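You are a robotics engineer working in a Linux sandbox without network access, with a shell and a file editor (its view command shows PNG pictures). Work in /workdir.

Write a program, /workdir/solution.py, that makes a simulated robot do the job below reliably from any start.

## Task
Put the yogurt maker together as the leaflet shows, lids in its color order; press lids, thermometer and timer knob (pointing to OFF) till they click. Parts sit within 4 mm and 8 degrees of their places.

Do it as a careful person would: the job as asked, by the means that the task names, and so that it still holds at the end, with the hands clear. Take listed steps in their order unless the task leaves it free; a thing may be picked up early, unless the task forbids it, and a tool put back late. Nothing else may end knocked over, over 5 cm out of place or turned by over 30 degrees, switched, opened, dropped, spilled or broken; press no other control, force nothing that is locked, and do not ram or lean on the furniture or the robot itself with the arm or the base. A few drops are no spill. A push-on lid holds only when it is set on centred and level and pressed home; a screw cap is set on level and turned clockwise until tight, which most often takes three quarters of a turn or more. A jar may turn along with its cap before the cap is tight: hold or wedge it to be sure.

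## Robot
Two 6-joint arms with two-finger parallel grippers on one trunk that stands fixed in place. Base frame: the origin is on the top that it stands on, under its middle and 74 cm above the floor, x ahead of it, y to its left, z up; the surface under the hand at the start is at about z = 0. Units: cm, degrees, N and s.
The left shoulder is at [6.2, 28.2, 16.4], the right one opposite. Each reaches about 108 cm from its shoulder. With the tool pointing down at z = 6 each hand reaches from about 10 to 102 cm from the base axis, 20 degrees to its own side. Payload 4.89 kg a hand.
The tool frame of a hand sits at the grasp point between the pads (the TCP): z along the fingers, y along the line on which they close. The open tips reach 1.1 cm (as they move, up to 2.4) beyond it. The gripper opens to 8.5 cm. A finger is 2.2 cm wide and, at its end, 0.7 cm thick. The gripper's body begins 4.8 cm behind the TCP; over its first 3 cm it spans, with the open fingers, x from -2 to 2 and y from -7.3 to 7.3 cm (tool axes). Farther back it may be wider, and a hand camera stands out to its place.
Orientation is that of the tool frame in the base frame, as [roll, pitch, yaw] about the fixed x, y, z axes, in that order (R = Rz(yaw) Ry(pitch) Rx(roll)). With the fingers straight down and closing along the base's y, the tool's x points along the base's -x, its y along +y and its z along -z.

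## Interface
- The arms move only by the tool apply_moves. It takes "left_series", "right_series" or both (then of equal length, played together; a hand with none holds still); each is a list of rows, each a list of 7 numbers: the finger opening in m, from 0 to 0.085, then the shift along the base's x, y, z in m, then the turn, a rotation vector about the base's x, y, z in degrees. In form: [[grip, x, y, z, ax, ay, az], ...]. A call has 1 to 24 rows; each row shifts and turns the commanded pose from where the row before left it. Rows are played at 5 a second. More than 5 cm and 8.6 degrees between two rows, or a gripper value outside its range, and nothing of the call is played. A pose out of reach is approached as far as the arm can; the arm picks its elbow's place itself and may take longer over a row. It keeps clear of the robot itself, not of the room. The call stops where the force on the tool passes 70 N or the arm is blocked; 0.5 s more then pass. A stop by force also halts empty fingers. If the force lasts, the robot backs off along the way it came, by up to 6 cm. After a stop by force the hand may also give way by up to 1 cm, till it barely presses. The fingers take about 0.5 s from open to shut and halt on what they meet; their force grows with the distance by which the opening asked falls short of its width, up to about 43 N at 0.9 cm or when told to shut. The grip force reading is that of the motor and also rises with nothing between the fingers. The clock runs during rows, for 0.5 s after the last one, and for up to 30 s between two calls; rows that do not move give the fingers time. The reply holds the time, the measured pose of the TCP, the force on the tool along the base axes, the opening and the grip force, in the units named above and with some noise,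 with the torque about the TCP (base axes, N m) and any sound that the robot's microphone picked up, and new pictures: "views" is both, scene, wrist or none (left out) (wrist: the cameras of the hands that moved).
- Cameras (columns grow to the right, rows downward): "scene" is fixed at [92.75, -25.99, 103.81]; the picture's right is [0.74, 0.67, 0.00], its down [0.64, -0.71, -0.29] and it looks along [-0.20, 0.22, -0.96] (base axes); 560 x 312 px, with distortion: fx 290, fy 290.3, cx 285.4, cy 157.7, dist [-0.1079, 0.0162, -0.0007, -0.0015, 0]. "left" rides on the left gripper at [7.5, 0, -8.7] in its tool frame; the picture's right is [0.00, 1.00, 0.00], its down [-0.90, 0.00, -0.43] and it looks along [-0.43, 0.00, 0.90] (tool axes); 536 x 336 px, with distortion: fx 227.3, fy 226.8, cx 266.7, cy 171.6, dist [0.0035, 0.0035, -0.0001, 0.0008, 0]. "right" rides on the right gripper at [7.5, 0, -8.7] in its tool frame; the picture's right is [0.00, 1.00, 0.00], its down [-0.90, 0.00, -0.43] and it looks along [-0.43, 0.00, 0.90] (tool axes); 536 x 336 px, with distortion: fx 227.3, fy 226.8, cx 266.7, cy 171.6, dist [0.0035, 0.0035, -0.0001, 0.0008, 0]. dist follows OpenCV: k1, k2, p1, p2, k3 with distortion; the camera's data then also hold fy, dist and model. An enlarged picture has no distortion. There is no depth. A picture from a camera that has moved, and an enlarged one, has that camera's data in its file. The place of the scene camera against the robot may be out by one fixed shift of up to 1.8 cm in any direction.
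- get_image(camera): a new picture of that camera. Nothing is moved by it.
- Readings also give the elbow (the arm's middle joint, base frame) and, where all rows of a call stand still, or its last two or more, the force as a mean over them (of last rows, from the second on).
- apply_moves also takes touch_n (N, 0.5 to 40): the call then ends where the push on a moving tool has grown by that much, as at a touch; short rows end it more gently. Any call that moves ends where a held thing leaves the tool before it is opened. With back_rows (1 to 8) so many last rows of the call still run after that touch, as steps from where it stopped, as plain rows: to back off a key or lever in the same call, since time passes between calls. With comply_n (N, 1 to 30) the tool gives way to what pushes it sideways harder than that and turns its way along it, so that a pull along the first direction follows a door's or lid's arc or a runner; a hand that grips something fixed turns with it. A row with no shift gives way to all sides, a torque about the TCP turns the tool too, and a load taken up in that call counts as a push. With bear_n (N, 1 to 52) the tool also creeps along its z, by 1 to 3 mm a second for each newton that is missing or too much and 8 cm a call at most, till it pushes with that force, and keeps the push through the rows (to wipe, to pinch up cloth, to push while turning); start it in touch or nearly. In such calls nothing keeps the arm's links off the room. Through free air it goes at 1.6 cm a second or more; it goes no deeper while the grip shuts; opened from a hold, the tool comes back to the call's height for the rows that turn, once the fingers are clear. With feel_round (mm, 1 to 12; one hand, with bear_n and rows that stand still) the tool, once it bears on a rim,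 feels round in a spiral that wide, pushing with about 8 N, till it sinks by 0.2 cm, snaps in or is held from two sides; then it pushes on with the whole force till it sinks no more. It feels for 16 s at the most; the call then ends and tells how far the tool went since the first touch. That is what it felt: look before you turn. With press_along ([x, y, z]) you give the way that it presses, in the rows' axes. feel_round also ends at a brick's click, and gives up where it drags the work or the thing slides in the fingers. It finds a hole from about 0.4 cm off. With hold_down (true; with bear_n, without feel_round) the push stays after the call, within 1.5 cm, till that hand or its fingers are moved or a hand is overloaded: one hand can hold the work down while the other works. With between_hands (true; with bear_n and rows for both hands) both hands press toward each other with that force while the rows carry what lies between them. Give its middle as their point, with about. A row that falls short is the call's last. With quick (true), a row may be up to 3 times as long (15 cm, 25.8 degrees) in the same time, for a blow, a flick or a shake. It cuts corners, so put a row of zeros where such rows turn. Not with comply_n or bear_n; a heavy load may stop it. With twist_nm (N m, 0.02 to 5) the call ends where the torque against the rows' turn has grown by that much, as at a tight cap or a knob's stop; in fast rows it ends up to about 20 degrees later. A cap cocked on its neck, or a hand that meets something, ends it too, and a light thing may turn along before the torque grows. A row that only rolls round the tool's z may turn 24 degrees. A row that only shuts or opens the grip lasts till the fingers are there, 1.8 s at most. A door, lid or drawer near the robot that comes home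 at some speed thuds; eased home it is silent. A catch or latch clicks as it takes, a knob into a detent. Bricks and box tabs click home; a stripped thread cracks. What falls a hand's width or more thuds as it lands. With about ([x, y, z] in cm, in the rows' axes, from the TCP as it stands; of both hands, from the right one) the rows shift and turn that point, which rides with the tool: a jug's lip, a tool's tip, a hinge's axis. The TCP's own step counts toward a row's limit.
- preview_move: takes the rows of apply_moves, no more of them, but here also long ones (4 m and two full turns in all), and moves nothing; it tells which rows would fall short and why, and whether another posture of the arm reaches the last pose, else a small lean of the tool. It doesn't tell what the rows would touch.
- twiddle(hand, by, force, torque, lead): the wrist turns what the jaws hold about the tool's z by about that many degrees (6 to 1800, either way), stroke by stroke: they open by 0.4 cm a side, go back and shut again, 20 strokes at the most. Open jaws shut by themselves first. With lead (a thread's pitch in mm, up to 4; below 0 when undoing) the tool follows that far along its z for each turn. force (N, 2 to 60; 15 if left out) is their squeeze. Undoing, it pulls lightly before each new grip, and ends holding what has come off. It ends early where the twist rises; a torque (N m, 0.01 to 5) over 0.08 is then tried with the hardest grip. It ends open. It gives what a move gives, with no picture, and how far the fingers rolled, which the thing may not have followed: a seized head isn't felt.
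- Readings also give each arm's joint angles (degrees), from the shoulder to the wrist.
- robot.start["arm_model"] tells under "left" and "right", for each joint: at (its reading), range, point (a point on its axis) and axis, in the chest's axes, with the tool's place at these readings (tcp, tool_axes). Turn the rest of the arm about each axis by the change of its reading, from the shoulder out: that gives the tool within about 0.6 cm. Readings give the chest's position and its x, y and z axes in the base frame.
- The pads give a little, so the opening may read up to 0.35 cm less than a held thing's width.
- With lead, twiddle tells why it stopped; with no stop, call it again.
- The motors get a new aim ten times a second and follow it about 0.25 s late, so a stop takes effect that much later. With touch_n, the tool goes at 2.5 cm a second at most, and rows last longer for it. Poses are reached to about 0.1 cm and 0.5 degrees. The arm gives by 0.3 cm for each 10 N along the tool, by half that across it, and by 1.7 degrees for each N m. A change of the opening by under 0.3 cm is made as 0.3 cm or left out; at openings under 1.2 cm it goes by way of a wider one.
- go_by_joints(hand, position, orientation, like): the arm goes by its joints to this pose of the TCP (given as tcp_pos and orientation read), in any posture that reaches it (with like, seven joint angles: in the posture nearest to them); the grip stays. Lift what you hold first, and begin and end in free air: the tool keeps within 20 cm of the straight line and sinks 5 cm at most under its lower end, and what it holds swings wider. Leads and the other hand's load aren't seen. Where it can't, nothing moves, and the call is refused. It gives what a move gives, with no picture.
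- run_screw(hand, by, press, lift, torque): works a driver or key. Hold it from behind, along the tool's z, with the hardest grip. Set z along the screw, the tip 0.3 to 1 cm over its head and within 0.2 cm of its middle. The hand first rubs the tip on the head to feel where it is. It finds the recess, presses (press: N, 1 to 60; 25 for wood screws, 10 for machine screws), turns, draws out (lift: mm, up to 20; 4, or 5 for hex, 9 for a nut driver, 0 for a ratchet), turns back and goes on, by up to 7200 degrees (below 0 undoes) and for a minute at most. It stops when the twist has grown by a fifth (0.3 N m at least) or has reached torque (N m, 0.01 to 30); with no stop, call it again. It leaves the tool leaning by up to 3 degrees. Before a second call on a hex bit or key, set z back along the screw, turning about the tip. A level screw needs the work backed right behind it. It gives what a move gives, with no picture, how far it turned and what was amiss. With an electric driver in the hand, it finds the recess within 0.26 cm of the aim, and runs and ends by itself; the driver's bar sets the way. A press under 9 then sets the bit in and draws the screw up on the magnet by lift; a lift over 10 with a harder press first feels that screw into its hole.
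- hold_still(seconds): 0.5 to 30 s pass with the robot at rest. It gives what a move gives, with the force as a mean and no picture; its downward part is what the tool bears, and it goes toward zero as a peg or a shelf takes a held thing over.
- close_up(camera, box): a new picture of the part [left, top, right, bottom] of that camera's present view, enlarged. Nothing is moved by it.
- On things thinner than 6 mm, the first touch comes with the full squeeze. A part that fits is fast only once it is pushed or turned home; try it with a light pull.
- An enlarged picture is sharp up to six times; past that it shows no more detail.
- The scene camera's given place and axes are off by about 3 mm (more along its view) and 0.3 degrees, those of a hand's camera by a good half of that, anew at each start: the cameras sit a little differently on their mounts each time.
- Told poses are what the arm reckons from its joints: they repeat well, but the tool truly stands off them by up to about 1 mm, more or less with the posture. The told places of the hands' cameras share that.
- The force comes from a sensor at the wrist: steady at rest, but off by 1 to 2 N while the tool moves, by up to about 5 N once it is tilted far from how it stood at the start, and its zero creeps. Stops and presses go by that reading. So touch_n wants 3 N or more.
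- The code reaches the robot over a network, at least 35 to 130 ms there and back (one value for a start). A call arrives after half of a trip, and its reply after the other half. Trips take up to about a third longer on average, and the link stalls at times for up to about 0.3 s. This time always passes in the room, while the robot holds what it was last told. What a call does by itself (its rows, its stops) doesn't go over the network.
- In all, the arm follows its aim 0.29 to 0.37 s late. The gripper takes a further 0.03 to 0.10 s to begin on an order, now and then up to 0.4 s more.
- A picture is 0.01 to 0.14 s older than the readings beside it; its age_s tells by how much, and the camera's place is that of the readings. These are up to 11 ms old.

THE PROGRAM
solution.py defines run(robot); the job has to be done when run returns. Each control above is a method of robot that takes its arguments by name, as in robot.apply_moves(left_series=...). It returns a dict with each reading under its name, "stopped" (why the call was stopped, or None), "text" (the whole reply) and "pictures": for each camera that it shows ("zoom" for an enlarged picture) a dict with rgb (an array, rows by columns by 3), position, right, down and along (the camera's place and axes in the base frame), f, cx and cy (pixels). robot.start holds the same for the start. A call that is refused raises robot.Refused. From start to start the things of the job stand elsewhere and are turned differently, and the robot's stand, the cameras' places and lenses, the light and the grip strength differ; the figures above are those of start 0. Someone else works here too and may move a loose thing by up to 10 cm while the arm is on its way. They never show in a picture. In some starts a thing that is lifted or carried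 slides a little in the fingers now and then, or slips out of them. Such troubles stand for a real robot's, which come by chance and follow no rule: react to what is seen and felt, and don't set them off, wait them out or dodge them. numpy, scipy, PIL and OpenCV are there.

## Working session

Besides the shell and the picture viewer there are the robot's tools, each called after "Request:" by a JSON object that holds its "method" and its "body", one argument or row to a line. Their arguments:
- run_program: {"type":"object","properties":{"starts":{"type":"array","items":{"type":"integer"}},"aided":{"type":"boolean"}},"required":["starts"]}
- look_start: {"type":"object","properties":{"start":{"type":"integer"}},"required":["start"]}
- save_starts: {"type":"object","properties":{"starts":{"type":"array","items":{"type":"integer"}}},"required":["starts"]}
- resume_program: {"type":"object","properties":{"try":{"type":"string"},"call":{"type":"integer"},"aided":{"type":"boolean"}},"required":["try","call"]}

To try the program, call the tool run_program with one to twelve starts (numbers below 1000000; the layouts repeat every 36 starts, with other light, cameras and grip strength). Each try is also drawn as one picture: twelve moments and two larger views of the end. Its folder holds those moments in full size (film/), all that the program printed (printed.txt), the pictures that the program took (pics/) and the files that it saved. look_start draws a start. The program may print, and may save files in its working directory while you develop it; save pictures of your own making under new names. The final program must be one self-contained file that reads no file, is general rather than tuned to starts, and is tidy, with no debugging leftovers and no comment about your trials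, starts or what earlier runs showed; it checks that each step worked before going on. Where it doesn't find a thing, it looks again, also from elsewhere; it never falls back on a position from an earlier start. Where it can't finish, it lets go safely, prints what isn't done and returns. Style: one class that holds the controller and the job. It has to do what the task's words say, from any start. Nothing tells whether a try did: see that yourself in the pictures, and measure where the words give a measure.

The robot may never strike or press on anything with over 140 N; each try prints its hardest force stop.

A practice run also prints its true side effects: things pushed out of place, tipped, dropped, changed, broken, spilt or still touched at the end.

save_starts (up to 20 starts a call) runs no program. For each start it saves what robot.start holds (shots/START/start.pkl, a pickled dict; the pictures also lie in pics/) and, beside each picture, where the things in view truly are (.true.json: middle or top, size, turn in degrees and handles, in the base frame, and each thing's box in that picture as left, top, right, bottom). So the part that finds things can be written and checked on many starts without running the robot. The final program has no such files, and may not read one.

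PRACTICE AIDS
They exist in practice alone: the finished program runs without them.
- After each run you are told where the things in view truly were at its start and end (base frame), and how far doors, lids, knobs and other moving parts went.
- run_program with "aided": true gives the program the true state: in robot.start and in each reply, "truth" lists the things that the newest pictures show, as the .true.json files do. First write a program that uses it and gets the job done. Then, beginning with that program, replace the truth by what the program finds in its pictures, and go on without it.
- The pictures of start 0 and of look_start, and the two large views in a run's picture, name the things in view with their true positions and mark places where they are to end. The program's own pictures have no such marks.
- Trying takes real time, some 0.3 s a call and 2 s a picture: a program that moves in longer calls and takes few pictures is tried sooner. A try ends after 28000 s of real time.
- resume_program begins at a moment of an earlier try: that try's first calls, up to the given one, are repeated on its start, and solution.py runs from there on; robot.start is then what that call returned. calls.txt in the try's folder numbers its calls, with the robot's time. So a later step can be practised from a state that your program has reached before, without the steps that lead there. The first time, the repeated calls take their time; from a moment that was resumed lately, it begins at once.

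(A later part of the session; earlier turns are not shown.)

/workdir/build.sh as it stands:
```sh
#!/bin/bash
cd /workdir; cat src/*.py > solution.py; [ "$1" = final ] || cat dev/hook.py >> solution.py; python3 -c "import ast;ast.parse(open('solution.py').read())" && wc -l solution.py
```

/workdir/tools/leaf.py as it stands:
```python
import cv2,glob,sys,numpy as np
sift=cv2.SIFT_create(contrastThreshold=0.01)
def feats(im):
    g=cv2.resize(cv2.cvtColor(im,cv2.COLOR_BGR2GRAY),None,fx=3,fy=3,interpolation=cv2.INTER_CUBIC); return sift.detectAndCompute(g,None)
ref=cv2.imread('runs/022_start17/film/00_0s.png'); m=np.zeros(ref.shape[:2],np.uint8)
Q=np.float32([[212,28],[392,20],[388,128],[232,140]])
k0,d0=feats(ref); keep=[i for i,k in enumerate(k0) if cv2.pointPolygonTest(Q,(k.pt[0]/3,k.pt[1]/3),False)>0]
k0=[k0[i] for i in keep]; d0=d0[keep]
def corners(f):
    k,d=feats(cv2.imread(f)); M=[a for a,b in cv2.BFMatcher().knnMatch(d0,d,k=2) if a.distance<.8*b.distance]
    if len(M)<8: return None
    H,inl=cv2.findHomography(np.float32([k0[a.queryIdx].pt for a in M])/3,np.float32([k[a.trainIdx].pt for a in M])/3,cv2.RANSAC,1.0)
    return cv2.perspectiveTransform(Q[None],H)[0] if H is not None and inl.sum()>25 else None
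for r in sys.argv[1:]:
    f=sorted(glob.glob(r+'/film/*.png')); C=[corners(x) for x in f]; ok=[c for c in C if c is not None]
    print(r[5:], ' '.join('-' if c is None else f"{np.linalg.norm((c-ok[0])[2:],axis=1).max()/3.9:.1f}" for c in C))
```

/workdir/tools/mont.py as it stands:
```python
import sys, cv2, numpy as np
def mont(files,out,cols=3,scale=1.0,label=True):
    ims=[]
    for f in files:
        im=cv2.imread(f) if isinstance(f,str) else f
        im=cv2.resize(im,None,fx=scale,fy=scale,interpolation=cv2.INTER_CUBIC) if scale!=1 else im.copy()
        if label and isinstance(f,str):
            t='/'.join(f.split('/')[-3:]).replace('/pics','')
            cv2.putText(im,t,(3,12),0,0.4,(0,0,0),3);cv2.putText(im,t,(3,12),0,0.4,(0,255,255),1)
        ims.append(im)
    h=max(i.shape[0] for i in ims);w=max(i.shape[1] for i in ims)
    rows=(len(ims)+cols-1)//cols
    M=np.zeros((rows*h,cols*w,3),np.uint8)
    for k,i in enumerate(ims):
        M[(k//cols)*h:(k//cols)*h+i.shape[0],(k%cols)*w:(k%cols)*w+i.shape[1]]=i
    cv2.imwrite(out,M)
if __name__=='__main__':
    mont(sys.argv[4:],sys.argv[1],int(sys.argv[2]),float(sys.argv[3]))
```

Request:
{"method": "run_program", "body": {
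  "starts": [180,181,182,183,184,185,186,187,188,189,190,191]
}}

```text
start 180: the program ran to its end; ended at 934 s after 590 calls; force stops 0; side effects: none; picture: runs/053_start180/film.png
truly, at the start (base frame, cm): yogurt maker base middle [62.0, -0.7, 2.9], turned 91.0 degrees; jar rack middle [53.8, -31.2, 2.8], turned 94.0 degrees; yogurt jar middle [74.7, -37.5, 3.9], turned 94.0 degrees; yogurt jar middle [66.9, -38.1, 3.9], turned 94.0 degrees; yogurt jar middle [74.2, -29.6, 3.9], turned 94.0 degrees; yogurt jar middle [66.3, -30.2, 3.9], turned 94.0 degrees; yogurt jar middle [73.6, -21.8, 3.9], turned 94.0 degrees; yogurt jar middle [65.7, -22.3, 3.9], turned 94.0 degrees; clear cover middle [54.1, 28.4, 4.4], turned 87.0 degrees; red jar lid middle [66.9, 26.6, 1.1], turned 87.0 degrees; red jar lid middle [75.2, 34.1, 1.1], turned 87.0 degrees; yellow jar lid middle [74.3, 18.2, 1.1], turned 87.0 degrees; yellow jar lid middle [67.4, 34.6, 1.1], turned 87.0 degrees; blue jar lid middle [74.7, 26.2, 1.1], turned 87.0 degrees; blue jar lid middle [66.5, 18.6, 1.1], turned 87.0 degrees; dial thermometer middle [77.7, 39.6, 2.2], turned -92.0 degrees
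truly, at the end (base frame, cm): yogurt maker base middle [62.0, -0.7, 2.9], turned 91.0 degrees; jar rack middle [59.8, -0.8, 4.5], turned 91.0 degrees; yogurt jar middle [63.9, -8.1, 5.6], turned 55.0 degrees; yogurt jar middle [56.2, -8.0, 5.6], turned 134.0 degrees; yogurt jar middle [63.8, -0.8, 5.6], turned 134.0 degrees; yogurt jar middle [56.0, -0.8, 5.6], turned 134.0 degrees; yogurt jar middle [63.8, 6.4, 5.6], turned 170.0 degrees; yogurt jar middle [55.8, 6.3, 5.6], turned 94.0 degrees; clear cover middle [60.0, -0.6, 8.9], turned 90.0 degrees; red jar lid middle [63.9, -8.1, 8.7], turned 86.0 degrees; red jar lid middle [56.2, -8.0, 8.7], turned 132.0 degrees; yellow jar lid middle [63.8, -0.8, 8.7], turned 57.0 degrees; yellow jar lid middle [56.0, -0.8, 8.7], turned 87.0 degrees; blue jar lid middle [63.8, 6.4, 8.7], turned 87.0 degrees; blue jar lid middle [55.8, 6.3, 8.7], turned 127.0 degrees; dial thermometer middle [59.9, 6.6, 9.7], turned 89.0 degrees

start 181: the program ran to its end; ended at 1519 s after 904 calls; force stops 0; side effects: none; picture: runs/053_start181/film.png
truly, at the start (base frame, cm): yogurt maker base middle [51.8, -10.5, 2.9], turned 89.0 degrees; jar rack middle [43.2, -37.6, 2.8], turned 89.0 degrees; yogurt jar middle [63.4, -45.7, 3.9], turned 89.0 degrees; yogurt jar middle [55.5, -45.6, 3.9], turned 89.0 degrees; yogurt jar middle [63.6, -37.8, 3.9], turned 89.0 degrees; yogurt jar middle [55.7, -37.7, 3.9], turned 89.0 degrees; yogurt jar middle [63.7, -29.9, 3.9], turned 89.0 degrees; yogurt jar middle [55.8, -29.8, 3.9], turned 89.0 degrees; clear cover middle [44.9, 18.6, 4.4], turned 90.0 degrees; red jar lid middle [57.8, 17.6, 1.1], turned 90.0 degrees; red jar lid middle [65.6, 25.6, 1.1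], turned 90.0 degrees; yellow jar lid middle [66.3, 10.8, 1.1], turned -6.0 degrees; yellow jar lid middle [57.8, 25.6, 1.1], turned 90.0 degrees; blue jar lid middle [65.6, 17.6, 1.1], turned 90.0 degrees; blue jar lid middle [57.8, 9.6, 1.1], turned 90.0 degrees; dial thermometer middle [58.2, 31.8, 2.2], turned -139.0 degrees
truly, at the end (base frame, cm): yogurt maker base middle [51.8, -10.6, 2.9], turned 88.0 degrees; jar rack middle [49.7, -10.4, 4.5], turned 89.0 degrees; yogurt jar middle [53.5, -17.7, 5.6], turned 49.0 degrees; yogurt jar middle [45.7, -17.5, 5.6], turned 128.0 degrees; yogurt jar middle [53.6, -10.5, 5.6], turned 48.0 degrees; yogurt jar middle [45.9, -10.3, 5.6], turned 49.0 degrees; yogurt jar middle [53.7, -3.3, 5.6], turned -157.0 degrees; yogurt jar middle [46.0, -3.1, 5.6], turned 4.0 degrees; clear cover middle [49.8, -10.7, 8.9], turned 88.0 degrees; red jar lid middle [45.7, -17.5, 8.7], turned 89.0 degrees; red jar lid middle [53.5, -17.7, 8.7], turned 125.0 degrees; yellow jar lid middle [53.6, -10.5, 8.7], turned -58.0 degrees; yellow jar lid middle [45.9, -10.3, 8.7], turned 69.0 degrees; blue jar lid middle [53.7, -3.3, 8.7], turned 100.0 degrees; blue jar lid middle [46.0, -3.1, 8.7], turned 90.0 degrees; dial thermometer middle [50.0, -3.5, 9.7], turned 90.0 degrees
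Trying again: the jar is not where it was
Trying again: the jar slipped out of the fingers
Trying again: the thermometer did not click
Trying again: the thermometer did not click
Trying again: the thermometer did not click
Trying again: the thermometer did not click
Trying again: the thermometer did not click
Trying again: the thermometer did not click
Trying again: the thermometer did not click
Not finished: gave up on the thermometer. Not fitted: thermometer.

start 182: the program ran to its end; ended at 1048 s after 634 calls; force stops 0; side effects: none; picture: runs/053_start182/film.png
truly, at the start (base frame, cm): yogurt maker base middle [57.5, -5.7, 2.9], turned 86.0 degrees; jar rack middle [49.5, -33.6, 2.8], turned 85.0 degrees; yogurt jar middle [69.2, -43.0, 3.9], turned 85.0 degrees; yogurt jar middle [61.3, -42.4, 3.9], turned 85.0 degrees; yogurt jar middle [69.9, -35.1, 3.9], turned 85.0 degrees; yogurt jar middle [62.0, -34.5, 3.9], turned 85.0 degrees; yogurt jar middle [70.5, -27.3, 3.9], turned 85.0 degrees; yogurt jar middle [61.7, -27.5, 3.9], turned 23.0 degrees; clear cover middle [49.9, 22.7, 4.4], turned 91.0 degrees; red jar lid middle [62.8, 22.0, 1.1], turned 91.0 degrees; red jar lid middle [70.4, 30.2, 1.1], turned 91.0 degrees; yellow jar lid middle [70.8, 14.2, 1.1], turned 91.0 degrees; yellow jar lid middle [62.6, 30.0, 1.1], turned 91.0 degrees; blue jar lid middle [70.6, 22.2, 1.1], turned 91.0 degrees; blue jar lid middle [63.0, 14.0, 1.1], turned 91.0 degrees; dial thermometer middle [68.5, 36.4, 2.2], turned 107.0 degrees
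truly, at the end (base frame, cm): yogurt maker base middle [57.5, -5.7, 2.9], turned 86.0 degrees; jar rack middle [55.4, -5.5, 4.5], turned 86.0 degrees; yogurt jar middle [58.9, -12.9, 5.6], turned 40.0 degrees; yogurt jar middle [51.1, -12.3, 5.6], turned 121.0 degrees; yogurt jar middle [59.4, -5.7, 5.6], turned 44.0 degrees; yogurt jar middle [51.6, -5.3, 5.6], turned 45.0 degrees; yogurt jar middle [60.0, 1.3, 5.6], turned 84.0 degrees; yogurt jar middle [52.2, 1.9, 5.6], turned -19.0 degrees; clear cover middle [55.5, -5.6, 8.9], turned 85.0 degrees; red jar lid middle [58.9, -12.9, 8.7], turned 91.0 degrees; red jar lid middle [51.1, -12.3, 8.7], turned 126.0 degrees; yellow jar lid middle [59.4, -5.7, 8.7], turned 126.0 degrees; yellow jar lid middle [51.6, -5.3, 8.7], turned 91.0 degrees; blue jar lid middle [52.2, 1.9, 8.7], turned 92.0 degrees; blue jar lid middle [60.0, 1.3, 8.7], turned 92.0 degrees; dial thermometer middle [56.0, 1.6, 9.8], turned 87.0 degrees
Trying again: the jar is not where it was

start 183: the program ran to its end; ended at 902 s after 565 calls; force stops 0; side effects: none; picture: runs/053_start183/film.png
truly, at the start (base frame, cm): yogurt maker base middle [49.6, -7.0, 2.9], turned 90.0 degrees; jar rack middle [39.6, -34.7, 2.8], turned 93.0 degrees; yogurt jar middle [60.3, -41.6, 3.9], turned 93.0 degrees; yogurt jar middle [52.4, -41.9, 3.9], turned 93.0 degrees; yogurt jar middle [60.0, -33.7, 3.9], turned 93.0 degrees; yogurt jar middle [52.1, -34.0, 3.9], turned 93.0 degrees; yogurt jar middle [59.6, -25.8, 3.9], turned 93.0 degrees; yogurt jar middle [51.7, -26.1, 3.9], turned 93.0 degrees; clear cover middle [39.0, 21.9, 4.4], turned 91.0 degrees; red jar lid middle [51.9, 21.0, 1.1], turned 91.0 degrees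; red jar lid middle [59.7, 29.1, 1.1], turned 91.0 degrees; yellow jar lid middle [59.8, 13.1, 1.1], turned 91.0 degrees; yellow jar lid middle [51.9, 29.0, 1.1], turned 91.0 degrees; blue jar lid middle [59.7, 21.1, 1.1], turned 91.0 degrees; blue jar lid middle [52.0, 13.0, 1.1], turned 91.0 degrees; dial thermometer middle [56.9, 35.9, 3.4], turned 91.0 degrees
truly, at the end (base frame, cm): yogurt maker base middle [49.6, -7.0, 2.9], turned 90.0 degrees; jar rack middle [47.5, -7.1, 4.5], turned 90.0 degrees; yogurt jar middle [51.5, -14.3, 5.6], turned 54.0 degrees; yogurt jar middle [43.7, -14.2, 5.6], turned 137.0 degrees; yogurt jar middle [51.4, -7.1, 5.6], turned 133.0 degrees; yogurt jar middle [43.7, -7.1, 5.6], turned 133.0 degrees; yogurt jar middle [51.4, 0.1, 5.6], turned 174.0 degrees; yogurt jar middle [43.6, 0.0, 5.6], turned 93.0 degrees; clear cover middle [47.6, -7.2, 8.9], turned 90.0 degrees; red jar lid middle [51.5, -14.3, 8.7], turned 95.0 degrees; red jar lid middle [43.7, -14.2, 8.7], turned 126.0 degrees; yellow jar lid middle [43.7, -7.1, 8.7], turned 46.0 degrees; yellow jar lid middle [51.4, -7.1, 8.7], turned 91.0 degrees; blue jar lid middle [51.4, 0.1, 8.7], turned 126.0 degrees; blue jar lid middle [43.6, 0.0, 8.7], turned 91.0 degrees; dial thermometer middle [47.6, 0.0, 9.8], turned 90.0 degrees

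start 184: the program ran to its end; ended at 1039 s after 634 calls; force stops 0; side effects: none; picture: runs/053_start184/film.png
truly, at the start (base frame, cm): yogurt maker base middle [50.7, -11.2, 2.9], turned 81.0 degrees; jar rack middle [44.3, -38.5, 2.8], turned 90.0 degrees; yogurt jar middle [64.7, -46.3, 3.9], turned 90.0 degrees; yogurt jar middle [56.8, -46.3, 3.9], turned 90.0 degrees; yogurt jar middle [64.7, -38.4, 3.9], turned 90.0 degrees; yogurt jar middle [56.1, -39.5, 3.9], turned 105.0 degrees; yogurt jar middle [64.7, -30.5, 3.9], turned 90.0 degrees; yogurt jar middle [57.1, -29.4, 3.9], turned 21.0 degrees; clear cover middle [44.3, 17.0, 4.4], turned 90.0 degrees; red jar lid middle [57.2, 16.0, 1.1], turned 90.0 degrees; red jar lid middle [65.0, 24.0, 1.1], turned 90.0 degrees; yellow jar lid middle [65.0, 8.0, 1.1], turned 90.0 degrees; yellow jar lid middle [57.2, 24.0, 1.1], turned 90.0 degrees; blue jar lid middle [65.0, 16.0, 1.1], turned 90.0 degrees; blue jar lid middle [57.2, 8.0, 1.1], turned 90.0 degrees; dial thermometer middle [62.3, 30.8, 3.4], turned 90.0 degrees
truly, at the end (base frame, cm): yogurt maker base middle [50.7, -11.2, 2.9], turned 81.0 degrees; jar rack middle [48.7, -11.0, 4.5], turned 81.0 degrees; yogurt jar middle [51.4, -18.6, 5.6], turned 40.0 degrees; yogurt jar middle [43.9, -17.5, 5.6], turned 125.0 degrees; yogurt jar middle [52.7, -11.6, 5.6], turned 125.0 degrees; yogurt jar middle [44.8, -10.5, 5.6], turned 140.0 degrees; yogurt jar middle [53.5, -4.5, 5.6], turned 160.0 degrees; yogurt jar middle [45.9, -3.3, 5.6], turned -29.0 degrees; clear cover middle [48.7, -11.0, 8.9], turned 81.0 degrees; red jar lid middle [51.4, -18.6, 8.7], turned 90.0 degrees; red jar lid middle [43.9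, -17.5, 8.7], turned 125.0 degrees; yellow jar lid middle [44.8, -10.5, 8.7], turned 125.0 degrees; yellow jar lid middle [52.7, -11.6, 8.7], turned 80.0 degrees; blue jar lid middle [53.5, -4.5, 8.7], turned 90.0 degrees; blue jar lid middle [45.9, -3.3, 8.7], turned 96.0 degrees; dial thermometer middle [49.8, -3.9, 9.8], turned 81.0 degrees
Trying again: something is in the hand's way
Trying again: something is in the hand's way

start 185: the program ran to its end; ended at 862 s after 546 calls; force stops 0; side effects: none; picture: runs/053_start185/film.png
truly, at the start (base frame, cm): yogurt maker base middle [58.5, 4.9, 2.9], turned 93.0 degrees; jar rack middle [49.2, -26.9, 2.8], turned 96.0 degrees; yogurt jar middle [71.5, -31.4, 3.9], turned -142.0 degrees; yogurt jar middle [62.4, -33.3, 3.9], turned 96.0 degrees; yogurt jar middle [68.0, -24.0, 3.9], turned 13.0 degrees; yogurt jar middle [61.6, -25.5, 3.9], turned 96.0 degrees; yogurt jar middle [68.6, -16.8, 3.9], turned 96.0 degrees; yogurt jar middle [60.8, -17.6, 3.9], turned 96.0 degrees; clear cover middle [49.3, 32.0, 4.4], turned 90.0 degrees; red jar lid middle [62.2, 31.0, 1.1], turned 90.0 degrees; red jar lid middle [70.0, 39.0, 1.1], turned 90.0 degrees; yellow jar lid middle [70.0, 23.0, 1.1], turned 90.0 degrees; yellow jar lid middle [62.2, 39.0, 1.1], turned 90.0 degrees; blue jar lid middle [70.0, 31.0, 1.1], turned 90.0 degrees; blue jar lid middle [62.2, 23.0, 1.1], turned 90.0 degrees; dial thermometer middle [67.3, 45.8, 3.4], turned 90.0 degrees
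truly, at the end (base frame, cm): yogurt maker base middle [58.5, 4.9, 2.9], turned 93.0 degrees; jar rack middle [56.4, 4.8, 4.5], turned 93.0 degrees; yogurt jar middle [60.8, -2.2, 5.6], turned -177.0 degrees; yogurt jar middle [53.0, -2.6, 5.6], turned 141.0 degrees; yogurt jar middle [60.4, 4.9, 5.6], turned 28.0 degrees; yogurt jar middle [52.7, 4.6, 5.6], turned 45.0 degrees; yogurt jar middle [60.0, 12.1, 5.6], turned 101.0 degrees; yogurt jar middle [52.2, 11.8, 5.6], turned 92.0 degrees; clear cover middle [56.4, 4.8, 8.9], turned 92.0 degrees; red jar lid middle [53.0, -2.6, 8.7], turned 115.0 degrees; red jar lid middle [60.8, -2.2, 8.7], turned 125.0 degrees; yellow jar lid middle [60.4, 4.9, 8.7], turned 55.0 degrees; yellow jar lid middle [52.7, 4.6, 8.7], turned 80.0 degrees; blue jar lid middle [60.0, 12.1, 8.7], turned 90.0 degrees; blue jar lid middle [52.2, 11.8, 8.7], turned 135.0 degrees; dial thermometer middle [56.1, 12.0, 9.7], turned 92.0 degrees

start 186: the program ran to its end; ended at 891 s after 571 calls; force stops 0; side effects: none; picture: runs/053_start186/film.png
truly, at the start (base frame, cm): yogurt maker base middle [49.7, -6.8, 2.9], turned 92.0 degrees; jar rack middle [42.4, -35.7, 2.8], turned -95.0 degrees; yogurt jar middle [64.7, -41.3, 3.9], turned 90.0 degrees; yogurt jar middle [56.8, -41.3, 3.9], turned 90.0 degrees; yogurt jar middle [64.7, -33.4, 3.9], turned 90.0 degrees; yogurt jar middle [56.8, -33.4, 3.9], turned 90.0 degrees; yogurt jar middle [64.7, -25.5, 3.9], turned 90.0 degrees; yogurt jar middle [56.8, -25.5, 3.9], turned 90.0 degrees; clear cover middle [44.3, 22.0, 4.4], turned 90.0 degrees; red jar lid middle [57.2, 21.0, 1.1], turned 90.0 degrees; red jar lid middle [65.0, 29.0, 1.1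], turned 90.0 degrees; yellow jar lid middle [65.0, 13.0, 1.1], turned 90.0 degrees; yellow jar lid middle [57.2, 29.0, 1.1], turned 90.0 degrees; blue jar lid middle [65.0, 21.0, 1.1], turned 90.0 degrees; blue jar lid middle [57.2, 13.0, 1.1], turned 90.0 degrees; dial thermometer middle [62.3, 35.8, 3.4], turned 90.0 degrees
truly, at the end (base frame, cm): yogurt maker base middle [49.7, -6.8, 2.9], turned 92.0 degrees; jar rack middle [47.5, -6.8, 4.5], turned 91.0 degrees; yogurt jar middle [51.6, -13.9, 5.6], turned 50.0 degrees; yogurt jar middle [43.8, -14.0, 5.6], turned 130.0 degrees; yogurt jar middle [51.4, -6.6, 5.6], turned 131.0 degrees; yogurt jar middle [43.7, -6.8, 5.6], turned 50.0 degrees; yogurt jar middle [51.3, 0.5, 5.6], turned 176.0 degrees; yogurt jar middle [43.5, 0.4, 5.6], turned 10.0 degrees; clear cover middle [47.6, -6.9, 8.9], turned 92.0 degrees; red jar lid middle [51.6, -13.9, 8.7], turned 85.0 degrees; red jar lid middle [43.8, -14.0, 8.7], turned 128.0 degrees; yellow jar lid middle [51.4, -6.6, 8.7], turned 55.0 degrees; yellow jar lid middle [43.7, -6.8, 8.7], turned 90.0 degrees; blue jar lid middle [43.5, 0.4, 8.7], turned 150.0 degrees; blue jar lid middle [51.3, 0.5, 8.7], turned 95.0 degrees; dial thermometer middle [47.4, 0.3, 9.8], turned 91.0 degrees

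start 187: the program ran to its end; ended at 884 s after 559 calls; force stops 0; side effects: none; picture: runs/053_start187/film.png
truly, at the start (base frame, cm): yogurt maker base middle [50.4, -6.1, 2.9], turned 90.0 degrees; jar rack middle [39.6, -35.0, 2.8], turned 87.0 degrees; yogurt jar middle [59.5, -43.9, 3.9], turned 87.0 degrees; yogurt jar middle [51.6, -43.5, 3.9], turned 87.0 degrees; yogurt jar middle [59.9, -36.0, 3.9], turned 87.0 degrees; yogurt jar middle [52.1, -35.6, 3.9], turned 87.0 degrees; yogurt jar middle [60.4, -28.2, 3.9], turned 87.0 degrees; yogurt jar middle [52.5, -27.7, 3.9], turned 87.0 degrees; clear cover middle [39.3, 22.0, 4.4], turned 90.0 degrees; red jar lid middle [52.2, 21.0, 1.1], turned 90.0 degrees; red jar lid middle [60.0, 29.0, 1.1], turned 90.0 degrees; yellow jar lid middle [60.0, 13.0, 1.1], turned 90.0 degrees; yellow jar lid middle [52.2, 29.0, 1.1], turned 90.0 degrees; blue jar lid middle [60.0, 21.0, 1.1], turned 90.0 degrees; blue jar lid middle [52.2, 13.0, 1.1], turned 90.0 degrees; dial thermometer middle [57.3, 35.8, 3.4], turned 90.0 degrees
truly, at the end (base frame, cm): yogurt maker base middle [50.4, -6.1, 2.9], turned 90.0 degrees; jar rack middle [48.3, -6.1, 4.5], turned 90.0 degrees; yogurt jar middle [52.3, -13.3, 5.6], turned 46.0 degrees; yogurt jar middle [44.6, -13.1, 5.6], turned 128.0 degrees; yogurt jar middle [52.2, -6.1, 5.6], turned 50.0 degrees; yogurt jar middle [44.5, -6.0, 5.6], turned 46.0 degrees; yogurt jar middle [52.2, 1.1, 5.6], turned 86.0 degrees; yogurt jar middle [44.4, 1.1, 5.6], turned 6.0 degrees; clear cover middle [48.3, -6.1, 8.9], turned 89.0 degrees; red jar lid middle [52.3, -13.3, 8.7], turned 115.0 degrees; red jar lid middle [44.6, -13.1, 8.7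], turned 125.0 degrees; yellow jar lid middle [52.2, -6.1, 8.7], turned 55.0 degrees; yellow jar lid middle [44.5, -6.0, 8.7], turned 89.0 degrees; blue jar lid middle [44.4, 1.1, 8.7], turned 145.0 degrees; blue jar lid middle [52.2, 1.1, 8.7], turned 130.0 degrees; dial thermometer middle [48.3, 1.1, 9.7], turned 88.0 degrees
Trying again: the jar has slid in the fingers

start 188: the program ran to its end; ended at 892 s after 556 calls; force stops 0; side effects: none; picture: runs/053_start188/film.png
truly, at the start (base frame, cm): yogurt maker base middle [49.4, -1.3, 2.9], turned 95.0 degrees; jar rack middle [38.8, -29.6, 2.8], turned 90.0 degrees; yogurt jar middle [59.1, -37.5, 3.9], turned 90.0 degrees; yogurt jar middle [51.2, -37.5, 3.9], turned 90.0 degrees; yogurt jar middle [60.0, -30.8, 3.9], turned -12.0 degrees; yogurt jar middle [52.6, -28.3, 3.9], turned -76.0 degrees; yogurt jar middle [59.2, -21.7, 3.9], turned 90.0 degrees; yogurt jar middle [51.3, -21.7, 3.9], turned 90.0 degrees; clear cover middle [39.3, 27.0, 4.4], turned 90.0 degrees; red jar lid middle [52.2, 26.0, 1.1], turned 90.0 degrees; red jar lid middle [60.0, 34.0, 1.1], turned 90.0 degrees; yellow jar lid middle [60.0, 18.0, 1.1], turned 90.0 degrees; yellow jar lid middle [52.2, 34.0, 1.1], turned 90.0 degrees; blue jar lid middle [60.0, 26.0, 1.1], turned 90.0 degrees; blue jar lid middle [52.2, 18.0, 1.1], turned 90.0 degrees; dial thermometer middle [57.3, 40.8, 3.4], turned 90.0 degrees
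truly, at the end (base frame, cm): yogurt maker base middle [49.4, -1.3, 2.9], turned 95.0 degrees; jar rack middle [47.3, -1.5, 4.5], turned -85.0 degrees; yogurt jar middle [51.9, -8.4, 5.6], turned 55.0 degrees; yogurt jar middle [44.1, -9.1, 5.6], turned 135.0 degrees; yogurt jar middle [51.2, -1.1, 5.6], turned -51.0 degrees; yogurt jar middle [43.4, -1.8, 5.6], turned -67.0 degrees; yogurt jar middle [50.6, 5.9, 5.6], turned 134.0 degrees; yogurt jar middle [42.9, 5.4, 5.6], turned 95.0 degrees; clear cover middle [47.3, -1.5, 8.9], turned 95.0 degrees; red jar lid middle [51.9, -8.4, 8.7], turned 115.0 degrees; red jar lid middle [44.1, -9.1, 8.7], turned 125.0 degrees; yellow jar lid middle [51.2, -1.1, 8.7], turned 55.0 degrees; yellow jar lid middle [43.4, -1.8, 8.7], turned 90.0 degrees; blue jar lid middle [42.9, 5.4, 8.7], turned 135.0 degrees; blue jar lid middle [50.6, 5.9, 8.7], turned 130.0 degrees; dial thermometer middle [46.7, 5.7, 9.7], turned 95.0 degrees

start 189: the program ran to its end; ended at 1003 s after 620 calls; force stops 0; side effects: none; picture: runs/053_start189/film.png
truly, at the start (base frame, cm): yogurt maker base middle [57.3, 3.6, 2.9], turned 84.0 degrees; jar rack middle [44.3, -23.5, 2.8], turned 90.0 degrees; yogurt jar middle [64.0, -30.5, 3.9], turned 142.0 degrees; yogurt jar middle [56.8, -31.3, 3.9], turned 90.0 degrees; yogurt jar middle [64.7, -23.4, 3.9], turned 90.0 degrees; yogurt jar middle [56.8, -23.4, 3.9], turned 90.0 degrees; yogurt jar middle [66.3, -14.5, 3.9], turned -134.0 degrees; yogurt jar middle [56.8, -15.5, 3.9], turned 90.0 degrees; clear cover middle [44.3, 32.0, 4.4], turned 90.0 degrees; red jar lid middle [57.2, 31.0, 1.1], turned 90.0 degrees; red jar lid middle [65.0, 39.0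, 1.1], turned 90.0 degrees; yellow jar lid middle [65.0, 23.0, 1.1], turned 90.0 degrees; yellow jar lid middle [57.2, 39.0, 1.1], turned 90.0 degrees; blue jar lid middle [65.0, 31.0, 1.1], turned 90.0 degrees; blue jar lid middle [57.2, 23.0, 1.1], turned 90.0 degrees; dial thermometer middle [64.7, 46.2, 2.2], turned -157.0 degrees
truly, at the end (base frame, cm): yogurt maker base middle [57.3, 3.6, 2.9], turned 84.0 degrees; jar rack middle [55.3, 3.9, 4.5], turned 84.0 degrees; yogurt jar middle [58.5, -3.7, 5.6], turned 97.0 degrees; yogurt jar middle [50.7, -2.9, 5.6], turned 125.0 degrees; yogurt jar middle [59.1, 3.4, 5.6], turned 45.0 degrees; yogurt jar middle [51.5, 4.3, 5.6], turned -145.0 degrees; yogurt jar middle [60.0, 10.7, 5.6], turned -125.0 degrees; yogurt jar middle [52.1, 11.3, 5.6], turned 80.0 degrees; clear cover middle [55.1, 3.7, 8.9], turned 84.0 degrees; red jar lid middle [50.7, -2.9, 8.7], turned 90.0 degrees; red jar lid middle [58.5, -3.7, 8.7], turned 140.0 degrees; yellow jar lid middle [59.1, 3.4, 8.7], turned 125.0 degrees; yellow jar lid middle [51.5, 4.3, 8.7], turned 90.0 degrees; blue jar lid middle [60.0, 10.7, 8.7], turned 90.0 degrees; blue jar lid middle [52.1, 11.3, 8.7], turned 96.0 degrees; dial thermometer middle [55.8, 10.9, 9.8], turned 85.0 degrees

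start 190: the program ran to its end; ended at 437 s after 206 calls; force stops 0; side effects: none; picture: runs/053_start190/film.png
truly, at the start (base frame, cm): yogurt maker base middle [60.9, 3.2, 2.9], turned 87.0 degrees; jar rack middle [53.9, -23.4, 2.8], turned 90.0 degrees; yogurt jar middle [74.4, -31.2, 3.9], turned 90.0 degrees; yogurt jar middle [66.5, -31.2, 3.9], turned 90.0 degrees; yogurt jar middle [74.3, -23.3, 3.9], turned 90.0 degrees; yogurt jar middle [66.4, -23.3, 3.9], turned 90.0 degrees; yogurt jar middle [74.3, -15.4, 3.9], turned 90.0 degrees; yogurt jar middle [66.4, -15.4, 3.9], turned 90.0 degrees; clear cover middle [54.3, 32.0, 4.4], turned 90.0 degrees; red jar lid middle [67.2, 31.0, 1.1], turned 90.0 degrees; red jar lid middle [75.0, 39.0, 1.1], turned 90.0 degrees; yellow jar lid middle [75.0, 23.0, 1.1], turned 90.0 degrees; yellow jar lid middle [67.2, 39.0, 1.1], turned 90.0 degrees; blue jar lid middle [75.0, 31.0, 1.1], turned 90.0 degrees; blue jar lid middle [67.2, 23.0, 1.1], turned 90.0 degrees; dial thermometer middle [72.3, 45.8, 3.4], turned 90.0 degrees
truly, at the end (base frame, cm): yogurt maker base middle [60.9, 3.2, 2.9], turned 87.0 degrees; jar rack middle [58.6, 3.1, 4.5], turned -93.0 degrees; yogurt jar middle [74.4, -31.2, 3.9], turned 90.0 degrees; yogurt jar middle [66.5, -31.2, 3.9], turned 90.0 degrees; yogurt jar middle [74.3, -23.3, 3.9], turned 90.0 degrees; yogurt jar middle [66.4, -23.3, 3.9], turned 90.0 degrees; yogurt jar middle [74.3, -15.4, 3.9], turned 90.0 degrees; yogurt jar middle [66.4, -15.4, 3.9], turned 90.0 degrees; clear cover middle [54.3, 32.0, 4.4], turned 90.0 degrees; red jar lid middle [67.2, 31.0, 1.1], turned 90.0 degrees; red jar lid middle [75.0, 39.0, 1.1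], turned 90.0 degrees; yellow jar lid middle [75.0, 23.0, 1.1], turned 90.0 degrees; yellow jar lid middle [67.2, 39.0, 1.1], turned 90.0 degrees; blue jar lid middle [75.0, 31.0, 1.1], turned 90.0 degrees; blue jar lid middle [67.2, 23.0, 1.1], turned 90.0 degrees; dial thermometer middle [72.3, 45.8, 3.4], turned 90.0 degrees
Trying again: the rack is not on its seat
Trying again: the rack is not where it was
Trying again: no rack is in sight
Trying again: no rack is in sight
Trying again: no rack is in sight
Trying again: no rack is in sight
Trying again: no rack is in sight
Not finished: gave up on the rack. Not fitted: rack, jar, jar, jar, jar, jar, jar, cover, red lid, red lid, yellow lid, yellow lid, blue lid, blue lid, thermometer.

start 191: the program ran to its end; ended at 943 s after 593 calls; force stops 0; side effects: none; picture: runs/053_start191/film.png
truly, at the start (base frame, cm): yogurt maker base middle [57.1, -6.6, 2.9], turned 89.0 degrees; jar rack middle [49.0, -33.3, 2.8], turned 90.0 degrees; yogurt jar middle [69.4, -41.1, 3.9], turned 90.0 degrees; yogurt jar middle [61.5, -41.1, 3.9], turned 90.0 degrees; yogurt jar middle [69.4, -33.2, 3.9], turned 90.0 degrees; yogurt jar middle [61.5, -33.2, 3.9], turned 90.0 degrees; yogurt jar middle [69.4, -25.3, 3.9], turned 90.0 degrees; yogurt jar middle [61.5, -25.3, 3.9], turned 90.0 degrees; clear cover middle [49.3, 22.0, 4.4], turned 90.0 degrees; red jar lid middle [62.2, 21.0, 1.1], turned 90.0 degrees; red jar lid middle [70.0, 29.0, 1.1], turned 90.0 degrees; yellow jar lid middle [70.0, 13.0, 1.1], turned 90.0 degrees; yellow jar lid middle [62.2, 29.0, 1.1], turned 90.0 degrees; blue jar lid middle [70.0, 21.0, 1.1], turned 90.0 degrees; blue jar lid middle [62.2, 13.0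, 1.1], turned 90.0 degrees; dial thermometer middle [62.2, 34.6, 2.2], turned -87.0 degrees
truly, at the end (base frame, cm): yogurt maker base middle [57.0, -6.7, 2.9], turned 88.0 degrees; jar rack middle [54.9, -6.7, 4.5], turned -92.0 degrees; yogurt jar middle [58.6, -14.0, 5.6], turned 44.0 degrees; yogurt jar middle [50.8, -13.8, 5.6], turned 130.0 degrees; yogurt jar middle [58.8, -6.9, 5.6], turned 131.0 degrees; yogurt jar middle [51.0, -6.5, 5.6], turned 131.0 degrees; yogurt jar middle [59.1, 0.4, 5.6], turned 171.0 degrees; yogurt jar middle [51.4, 0.5, 5.6], turned 85.0 degrees; clear cover middle [54.9, -6.6, 8.9], turned 88.0 degrees; red jar lid middle [58.6, -14.0, 8.7], turned 90.0 degrees; red jar lid middle [50.8, -13.8, 8.7], turned 125.0 degrees; yellow jar lid middle [58.8, -6.9, 8.7], turned 120.0 degrees; yellow jar lid middle [51.0, -6.5, 8.7], turned 105.0 degrees; blue jar lid middle [59.1, 0.4, 8.7], turned 90.0 degrees; blue jar lid middle [51.4, 0.5, 8.7], turned 90.0 degrees; dial thermometer middle [55.1, 0.6, 9.8], turned 86.0 degrees
```

```bash
cd /workdir && ls runs/053_start190/pics/*.png | tail -80 | xargs -n1 basename | tr '\n' ' '; echo; sed -n 60,110p runs/053_start190/calls.txt | tr '\n' ';'; python3 tools/leaf.py runs/053_*
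```

```text
000_left.png 000_right.png 000_scene.png 002_left.png 004_right.png 008_left.png 011_left.png 015_left.png 019_right.png 022_right.png 026_right.png 030_right.png 035_right.png 038_zoom.png 040_zoom.png 046_zoom.png 055_zoom.png 059_zoom.png 060_right.png 061_zoom.png 065_zoom.png 078_zoom.png 103_right.png 105_zoom.png 111_right.png 116_right.png 123_right.png 126_right.png 139_right.png 145_right.png 149_right.png 152_zoom.png 154_zoom.png 156_zoom.png 159_zoom.png 161_right.png 163_zoom.png 167_zoom.png 169_zoom.png 171_zoom.png 178_right.png 182_right.png 185_zoom.png 187_zoom.png 189_zoom.png 191_zoom.png 198_right.png 203_right.png 206_zoom.png 211_right.png 215_right.png 218_zoom.png 223_right.png 227_right.png 234_right.png 238_right.png 
60 122.4 s apply_moves;61 123.7 s apply_moves;62 123.8 s close_up;63 125.5 s apply_moves;64 126.7 s apply_moves;65 127.8 s apply_moves;66 128.9 s apply_moves;67 130.0 s apply_moves;68 131.1 s apply_moves;69 132.2 s apply_moves;70 134.9 s apply_moves;71 136.0 s apply_moves;72 137.1 s apply_moves;73 138.2 s apply_moves;74 139.3 s apply_moves;75 140.4 s apply_moves;76 141.5 s apply_moves;77 142.6 s apply_moves;78 143.8 s apply_moves;79 144.9 s apply_moves;80 146.0 s apply_moves;81 148.3 s apply_moves;82 151.8 s apply_moves;83 151.8 s get_image;84 155.3 s apply_moves;85 155.3 s close_up;86 157.1 s apply_moves;87 162.6 s apply_moves;88 163.9 s apply_moves;89 167.4 s apply_moves;90 167.5 s get_image;91 168.6 s apply_moves;92 170.9 s apply_moves;93 172.4 s apply_moves;94 172.5 s get_image;95 174.2 s apply_moves;96 175.8 s apply_moves;97 177.4 s apply_moves;98 183.0 s apply_moves;99 184.7 s apply_moves;100 184.7 s get_image;101 186.1 s apply_moves;102 189.6 s apply_moves;103 189.7 s get_image;104 190.9 s apply_moves;105 192.0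 s apply_moves;106 193.1 s apply_moves;107 194.2 s apply_moves;108 195.3 s apply_moves;109 198.3 s apply_moves;110 206.7 s apply_moves;053_start180 0.0 - 0.4 0.4 0.3 0.4 0.3 0.1 0.1 0.2 0.2 0.0
053_start181 0.0 0.2 - - 1.2 - - - 1.2 - 1.1 1.3
053_start182 0.0 - 0.1 - - 0.1 0.2 0.1 - 0.2 0.1 0.1
053_start183 0.0 - 3.0 3.4 3.5 - 3.3 3.2 3.3 3.5 3.5 3.4
053_start184 0.0 0.2 2.6 2.8 2.7 2.6 2.6 - 2.8 - - 2.5
053_start185 0.0 - 0.1 0.1 0.4 - - 0.4 0.3 - 0.2 0.1
053_start186 - - - - - - - - - - - -
053_start187 0.0 2.5 2.9 3.1 2.7 2.8 2.5 2.8 2.9 2.9 2.8 3.0
053_start188 0.0 1.5 0.4 0.8 0.8 0.7 0.7 0.8 0.8 - 0.6 0.7
053_start189 0.0 0.2 0.2 0.2 0.3 0.2 0.2 0.1 - - 0.2 0.4
053_start190 0.0 0.1 0.1 0.1 0.3 0.4 0.2 0.3 0.1 0.1 0.2 0.1
053_start191 0.0 1.3 0.3 0.1 0.3 0.2 0.8 0.3 0.7 0.3 0.1 0.1
```

```bash
cd /workdir && ./build.sh && cat runs/053_start181/calls.txt | awk '{printf "%s:%s:%s ", $1,$2,substr($4,1,1)}' | tr ' ' '\n' | sed -n 560,720p | tr '\n' ' '
```

```text
1425 solution.py
560:858.3:a 561:863.1:a 562:863.2:c 563:864.2:a 564:868.1:a 565:869.5:a 566:869.5:c 567:871.2:a 568:873.9:a 569:879.3:a 570:880.7:a 571:882.9:a 572:884.3:a 573:885.6:a 574:888.0:a 575:888.0:c 576:892.3:a 577:892.3:c 578:896.6:a 579:896.6:c 580:901.7:a 581:907.1:a 582:908.1:a 583:908.2:c 584:909.2:a 585:910.3:a 586:911.3:a 587:912.3:a 588:913.4:a 589:916.8:a 590:918.2:a 591:918.3:c 592:920.0:a 593:925.4:a 594:927.6:a 595:927.7:c 596:927.8:g 597:927.9:c 598:929.0:a 599:931.0:a 600:931.0:c 601:932.2:a 602:933.2:a 603:934.3:a 604:935.3:a 605:936.4:a 606:939.2:a 607:940.6:a 608:941.9:a 609:944.7:a 610:944.8:c 611:949.0:a 612:949.0:c 613:953.3:a 614:953.4:c 615:958.1:a 616:962.9:a 617:964.5:a 618:964.6:c 619:965.7:a 620:966.7:a 621:967.8:a 622:968.8:a 623:969.9:a 624:972.1:a 625:973.5:a 626:973.6:c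 627:975.1:a 628:976.5:a 629:977.8:a 630:977.8:c 631:979.3:a 632:980.4:a 633:982.9:a 634:983.9:a 635:984.9:a 636:986.0:a 637:987.0:a 638:988.0:a 639:989.1:a 640:990.1:a 641:991.1:a 642:992.2:a 643:993.2:a 644:994.3:a 645:995.3:a 646:997.5:a 647:999.0:a 648:1000.2:a 649:1003.6:a 650:1005.3:a 651:1005.3:g 652:1010.8:a 653:1012.0:a 654:1013.2:a 655:1013.3:g 656:1023.8:a 657:1026.2:a 658:1026.2:c 659:1030.5:a 660:1030.5:c 661:1034.8:a 662:1034.8:c 663:1044.0:a 664:1046.3:a 665:1046.3:c 666:1050.6:a 667:1050.7:c 668:1054.9:a 669:1055.0:c 670:1059.8:a 671:1061.2:a 672:1062.3:a 673:1063.3:a 674:1064.4:a 675:1065.4:a 676:1066.5:a 677:1069.0:a 678:1070.0:a 679:1071.0:a 680:1072.1:a 681:1073.1:a 682:1074.1:a 683:1075.2:a 684:1076.2:a 685:1077.2:a 686:1078.3:a 687:1079.3:a 688:1080.4:a 689:1081.4:a 690:1083.7:a 691:1085.1:a 692:1086.3:a 693:1091.8:a 694:1093.8:a 695:1095.5:a 696:1095.5:g 697:1101.0:a 698:1102.2:a 699:1103.5:a 700:1103.5:g 701:1113.0:a 702:1114.5:a 703:1114.5:c 704:1118.8:a 705:1118.8:c 706:1123.0:a 707:1123.1:c 708:1130.3:a 709:1130.3:g 710:1135.1:a 711:1135.2:c 712:1139.4:a 713:1139.5:c 714:1143.7:a 715:1143.8:c 716:1148.2:a 717:1149.6:a 718:1152.3:a 719:1153.3:a 720:1154.4:a 
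```

Request:
{"method": "run_program", "body": {
  "starts": [190,181],
  "aided": true
}}

```text
start 190: the program ran to its end; ended at 1032 s after 629 calls; force stops 0; side effects: none; picture: runs/054_start190/film.png
truly, at the start (base frame, cm): yogurt maker base middle [60.9, 3.2, 2.9], turned 87.0 degrees; jar rack middle [53.9, -23.4, 2.8], turned 90.0 degrees; yogurt jar middle [74.4, -31.2, 3.9], turned 90.0 degrees; yogurt jar middle [66.5, -31.2, 3.9], turned 90.0 degrees; yogurt jar middle [74.3, -23.3, 3.9], turned 90.0 degrees; yogurt jar middle [66.4, -23.3, 3.9], turned 90.0 degrees; yogurt jar middle [74.3, -15.4, 3.9], turned 90.0 degrees; yogurt jar middle [66.4, -15.4, 3.9], turned 90.0 degrees; clear cover middle [54.3, 32.0, 4.4], turned 90.0 degrees; red jar lid middle [67.2, 31.0, 1.1], turned 90.0 degrees; red jar lid middle [75.0, 39.0, 1.1], turned 90.0 degrees; yellow jar lid middle [75.0, 23.0, 1.1], turned 90.0 degrees; yellow jar lid middle [67.2, 39.0, 1.1], turned 90.0 degrees; blue jar lid middle [75.0, 31.0, 1.1], turned 90.0 degrees; blue jar lid middle [67.2, 23.0, 1.1], turned 90.0 degrees; dial thermometer middle [72.3, 45.8, 3.4], turned 90.0 degrees
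truly, at the end (base frame, cm): yogurt maker base middle [60.9, 3.2, 2.9], turned 87.0 degrees; jar rack middle [58.8, 3.2, 4.5], turned -93.0 degrees; yogurt jar middle [62.4, -4.2, 5.6], turned 51.0 degrees; yogurt jar middle [54.6, -3.8, 5.6], turned 130.0 degrees; yogurt jar middle [62.8, 3.0, 5.6], turned 131.0 degrees; yogurt jar middle [54.9, 3.4, 5.6], turned 131.0 degrees; yogurt jar middle [63.1, 10.2, 5.6], turned 166.0 degrees; yogurt jar middle [55.3, 10.6, 5.6], turned 86.0 degrees; clear cover middle [58.7, 3.2, 8.9], turned 87.0 degrees; red jar lid middle [54.6, -3.8, 8.7], turned 90.0 degrees; red jar lid middle [62.4, -4.2, 8.7], turned 128.0 degrees; yellow jar lid middle [54.9, 3.4, 8.7], turned 120.0 degrees; yellow jar lid middle [62.8, 3.0, 8.7], turned 80.0 degrees; blue jar lid middle [55.3, 10.6, 8.7], turned 90.0 degrees; blue jar lid middle [63.1, 10.2, 8.7], turned 90.0 degrees; dial thermometer middle [59.0, 10.4, 9.7], turned 86.0 degrees
Trying again: the jar has slid in the fingers
Trying again: the thermometer is not on its seat

start 181: the program ran to its end; ended at 932 s after 603 calls; force stops 0; side effects: none; picture: runs/054_start181/film.png
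truly, at the start (base frame, cm): yogurt maker base middle [51.8, -10.5, 2.9], turned 89.0 degrees; jar rack middle [43.2, -37.6, 2.8], turned 89.0 degrees; yogurt jar middle [63.4, -45.7, 3.9], turned 89.0 degrees; yogurt jar middle [55.5, -45.6, 3.9], turned 89.0 degrees; yogurt jar middle [63.6, -37.8, 3.9], turned 89.0 degrees; yogurt jar middle [55.7, -37.7, 3.9], turned 89.0 degrees; yogurt jar middle [63.7, -29.9, 3.9], turned 89.0 degrees; yogurt jar middle [55.8, -29.8, 3.9], turned 89.0 degrees; clear cover middle [44.9, 18.6, 4.4], turned 90.0 degrees; red jar lid middle [57.8, 17.6, 1.1], turned 90.0 degrees; red jar lid middle [65.6, 25.6, 1.1], turned 90.0 degrees; yellow jar lid middle [66.3, 10.8, 1.1], turned -6.0 degrees; yellow jar lid middle [57.8, 25.6, 1.1], turned 90.0 degrees; blue jar lid middle [65.6, 17.6, 1.1], turned 90.0 degrees; blue jar lid middle [57.8, 9.6, 1.1], turned 90.0 degrees; dial thermometer middle [58.2, 31.8, 2.2], turned -139.0 degrees
truly, at the end (base frame, cm): yogurt maker base middle [51.8, -10.5, 2.9], turned 89.0 degrees; jar rack middle [49.6, -10.6, 4.5], turned 89.0 degrees; yogurt jar middle [53.4, -17.8, 5.6], turned 44.0 degrees; yogurt jar middle [45.6, -17.7, 5.6], turned 129.0 degrees; yogurt jar middle [53.7, -10.6, 5.6], turned 49.0 degrees; yogurt jar middle [45.9, -10.4, 5.6], turned 47.0 degrees; yogurt jar middle [53.8, -3.5, 5.6], turned 89.0 degrees; yogurt jar middle [46.1, -3.4, 5.6], turned 8.0 degrees; clear cover middle [49.6, -10.6, 8.9], turned 89.0 degrees; red jar lid middle [45.6, -17.7, 8.7], turned 90.0 degrees; red jar lid middle [53.4, -17.8, 8.7], turned 55.0 degrees; yellow jar lid middle [53.7, -10.6, 8.7], turned 34.0 degrees; yellow jar lid middle [45.9, -10.4, 8.7], turned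 70.0 degrees; blue jar lid middle [53.8, -3.5, 8.7], turned 90.0 degrees; blue jar lid middle [46.1, -3.4, 8.7], turned 89.0 degrees; dial thermometer middle [49.7, -3.4, 9.7], turned 88.0 degrees
```

```bash
cd /workdir && P=runs/053_start190/pics; python3 tools/mont.py /tmp/m.png 3 1.0 $P/103_right.png $P/105_zoom.png $P/111_right.png $P/116_right.png $P/123_right.png $P/126_right.png $P/139_right.png $P/145_right.png $P/149_right.png $P/152_zoom.png $P/154_zoom.png $P/159_zoom.png
```

```text
(no output)
```

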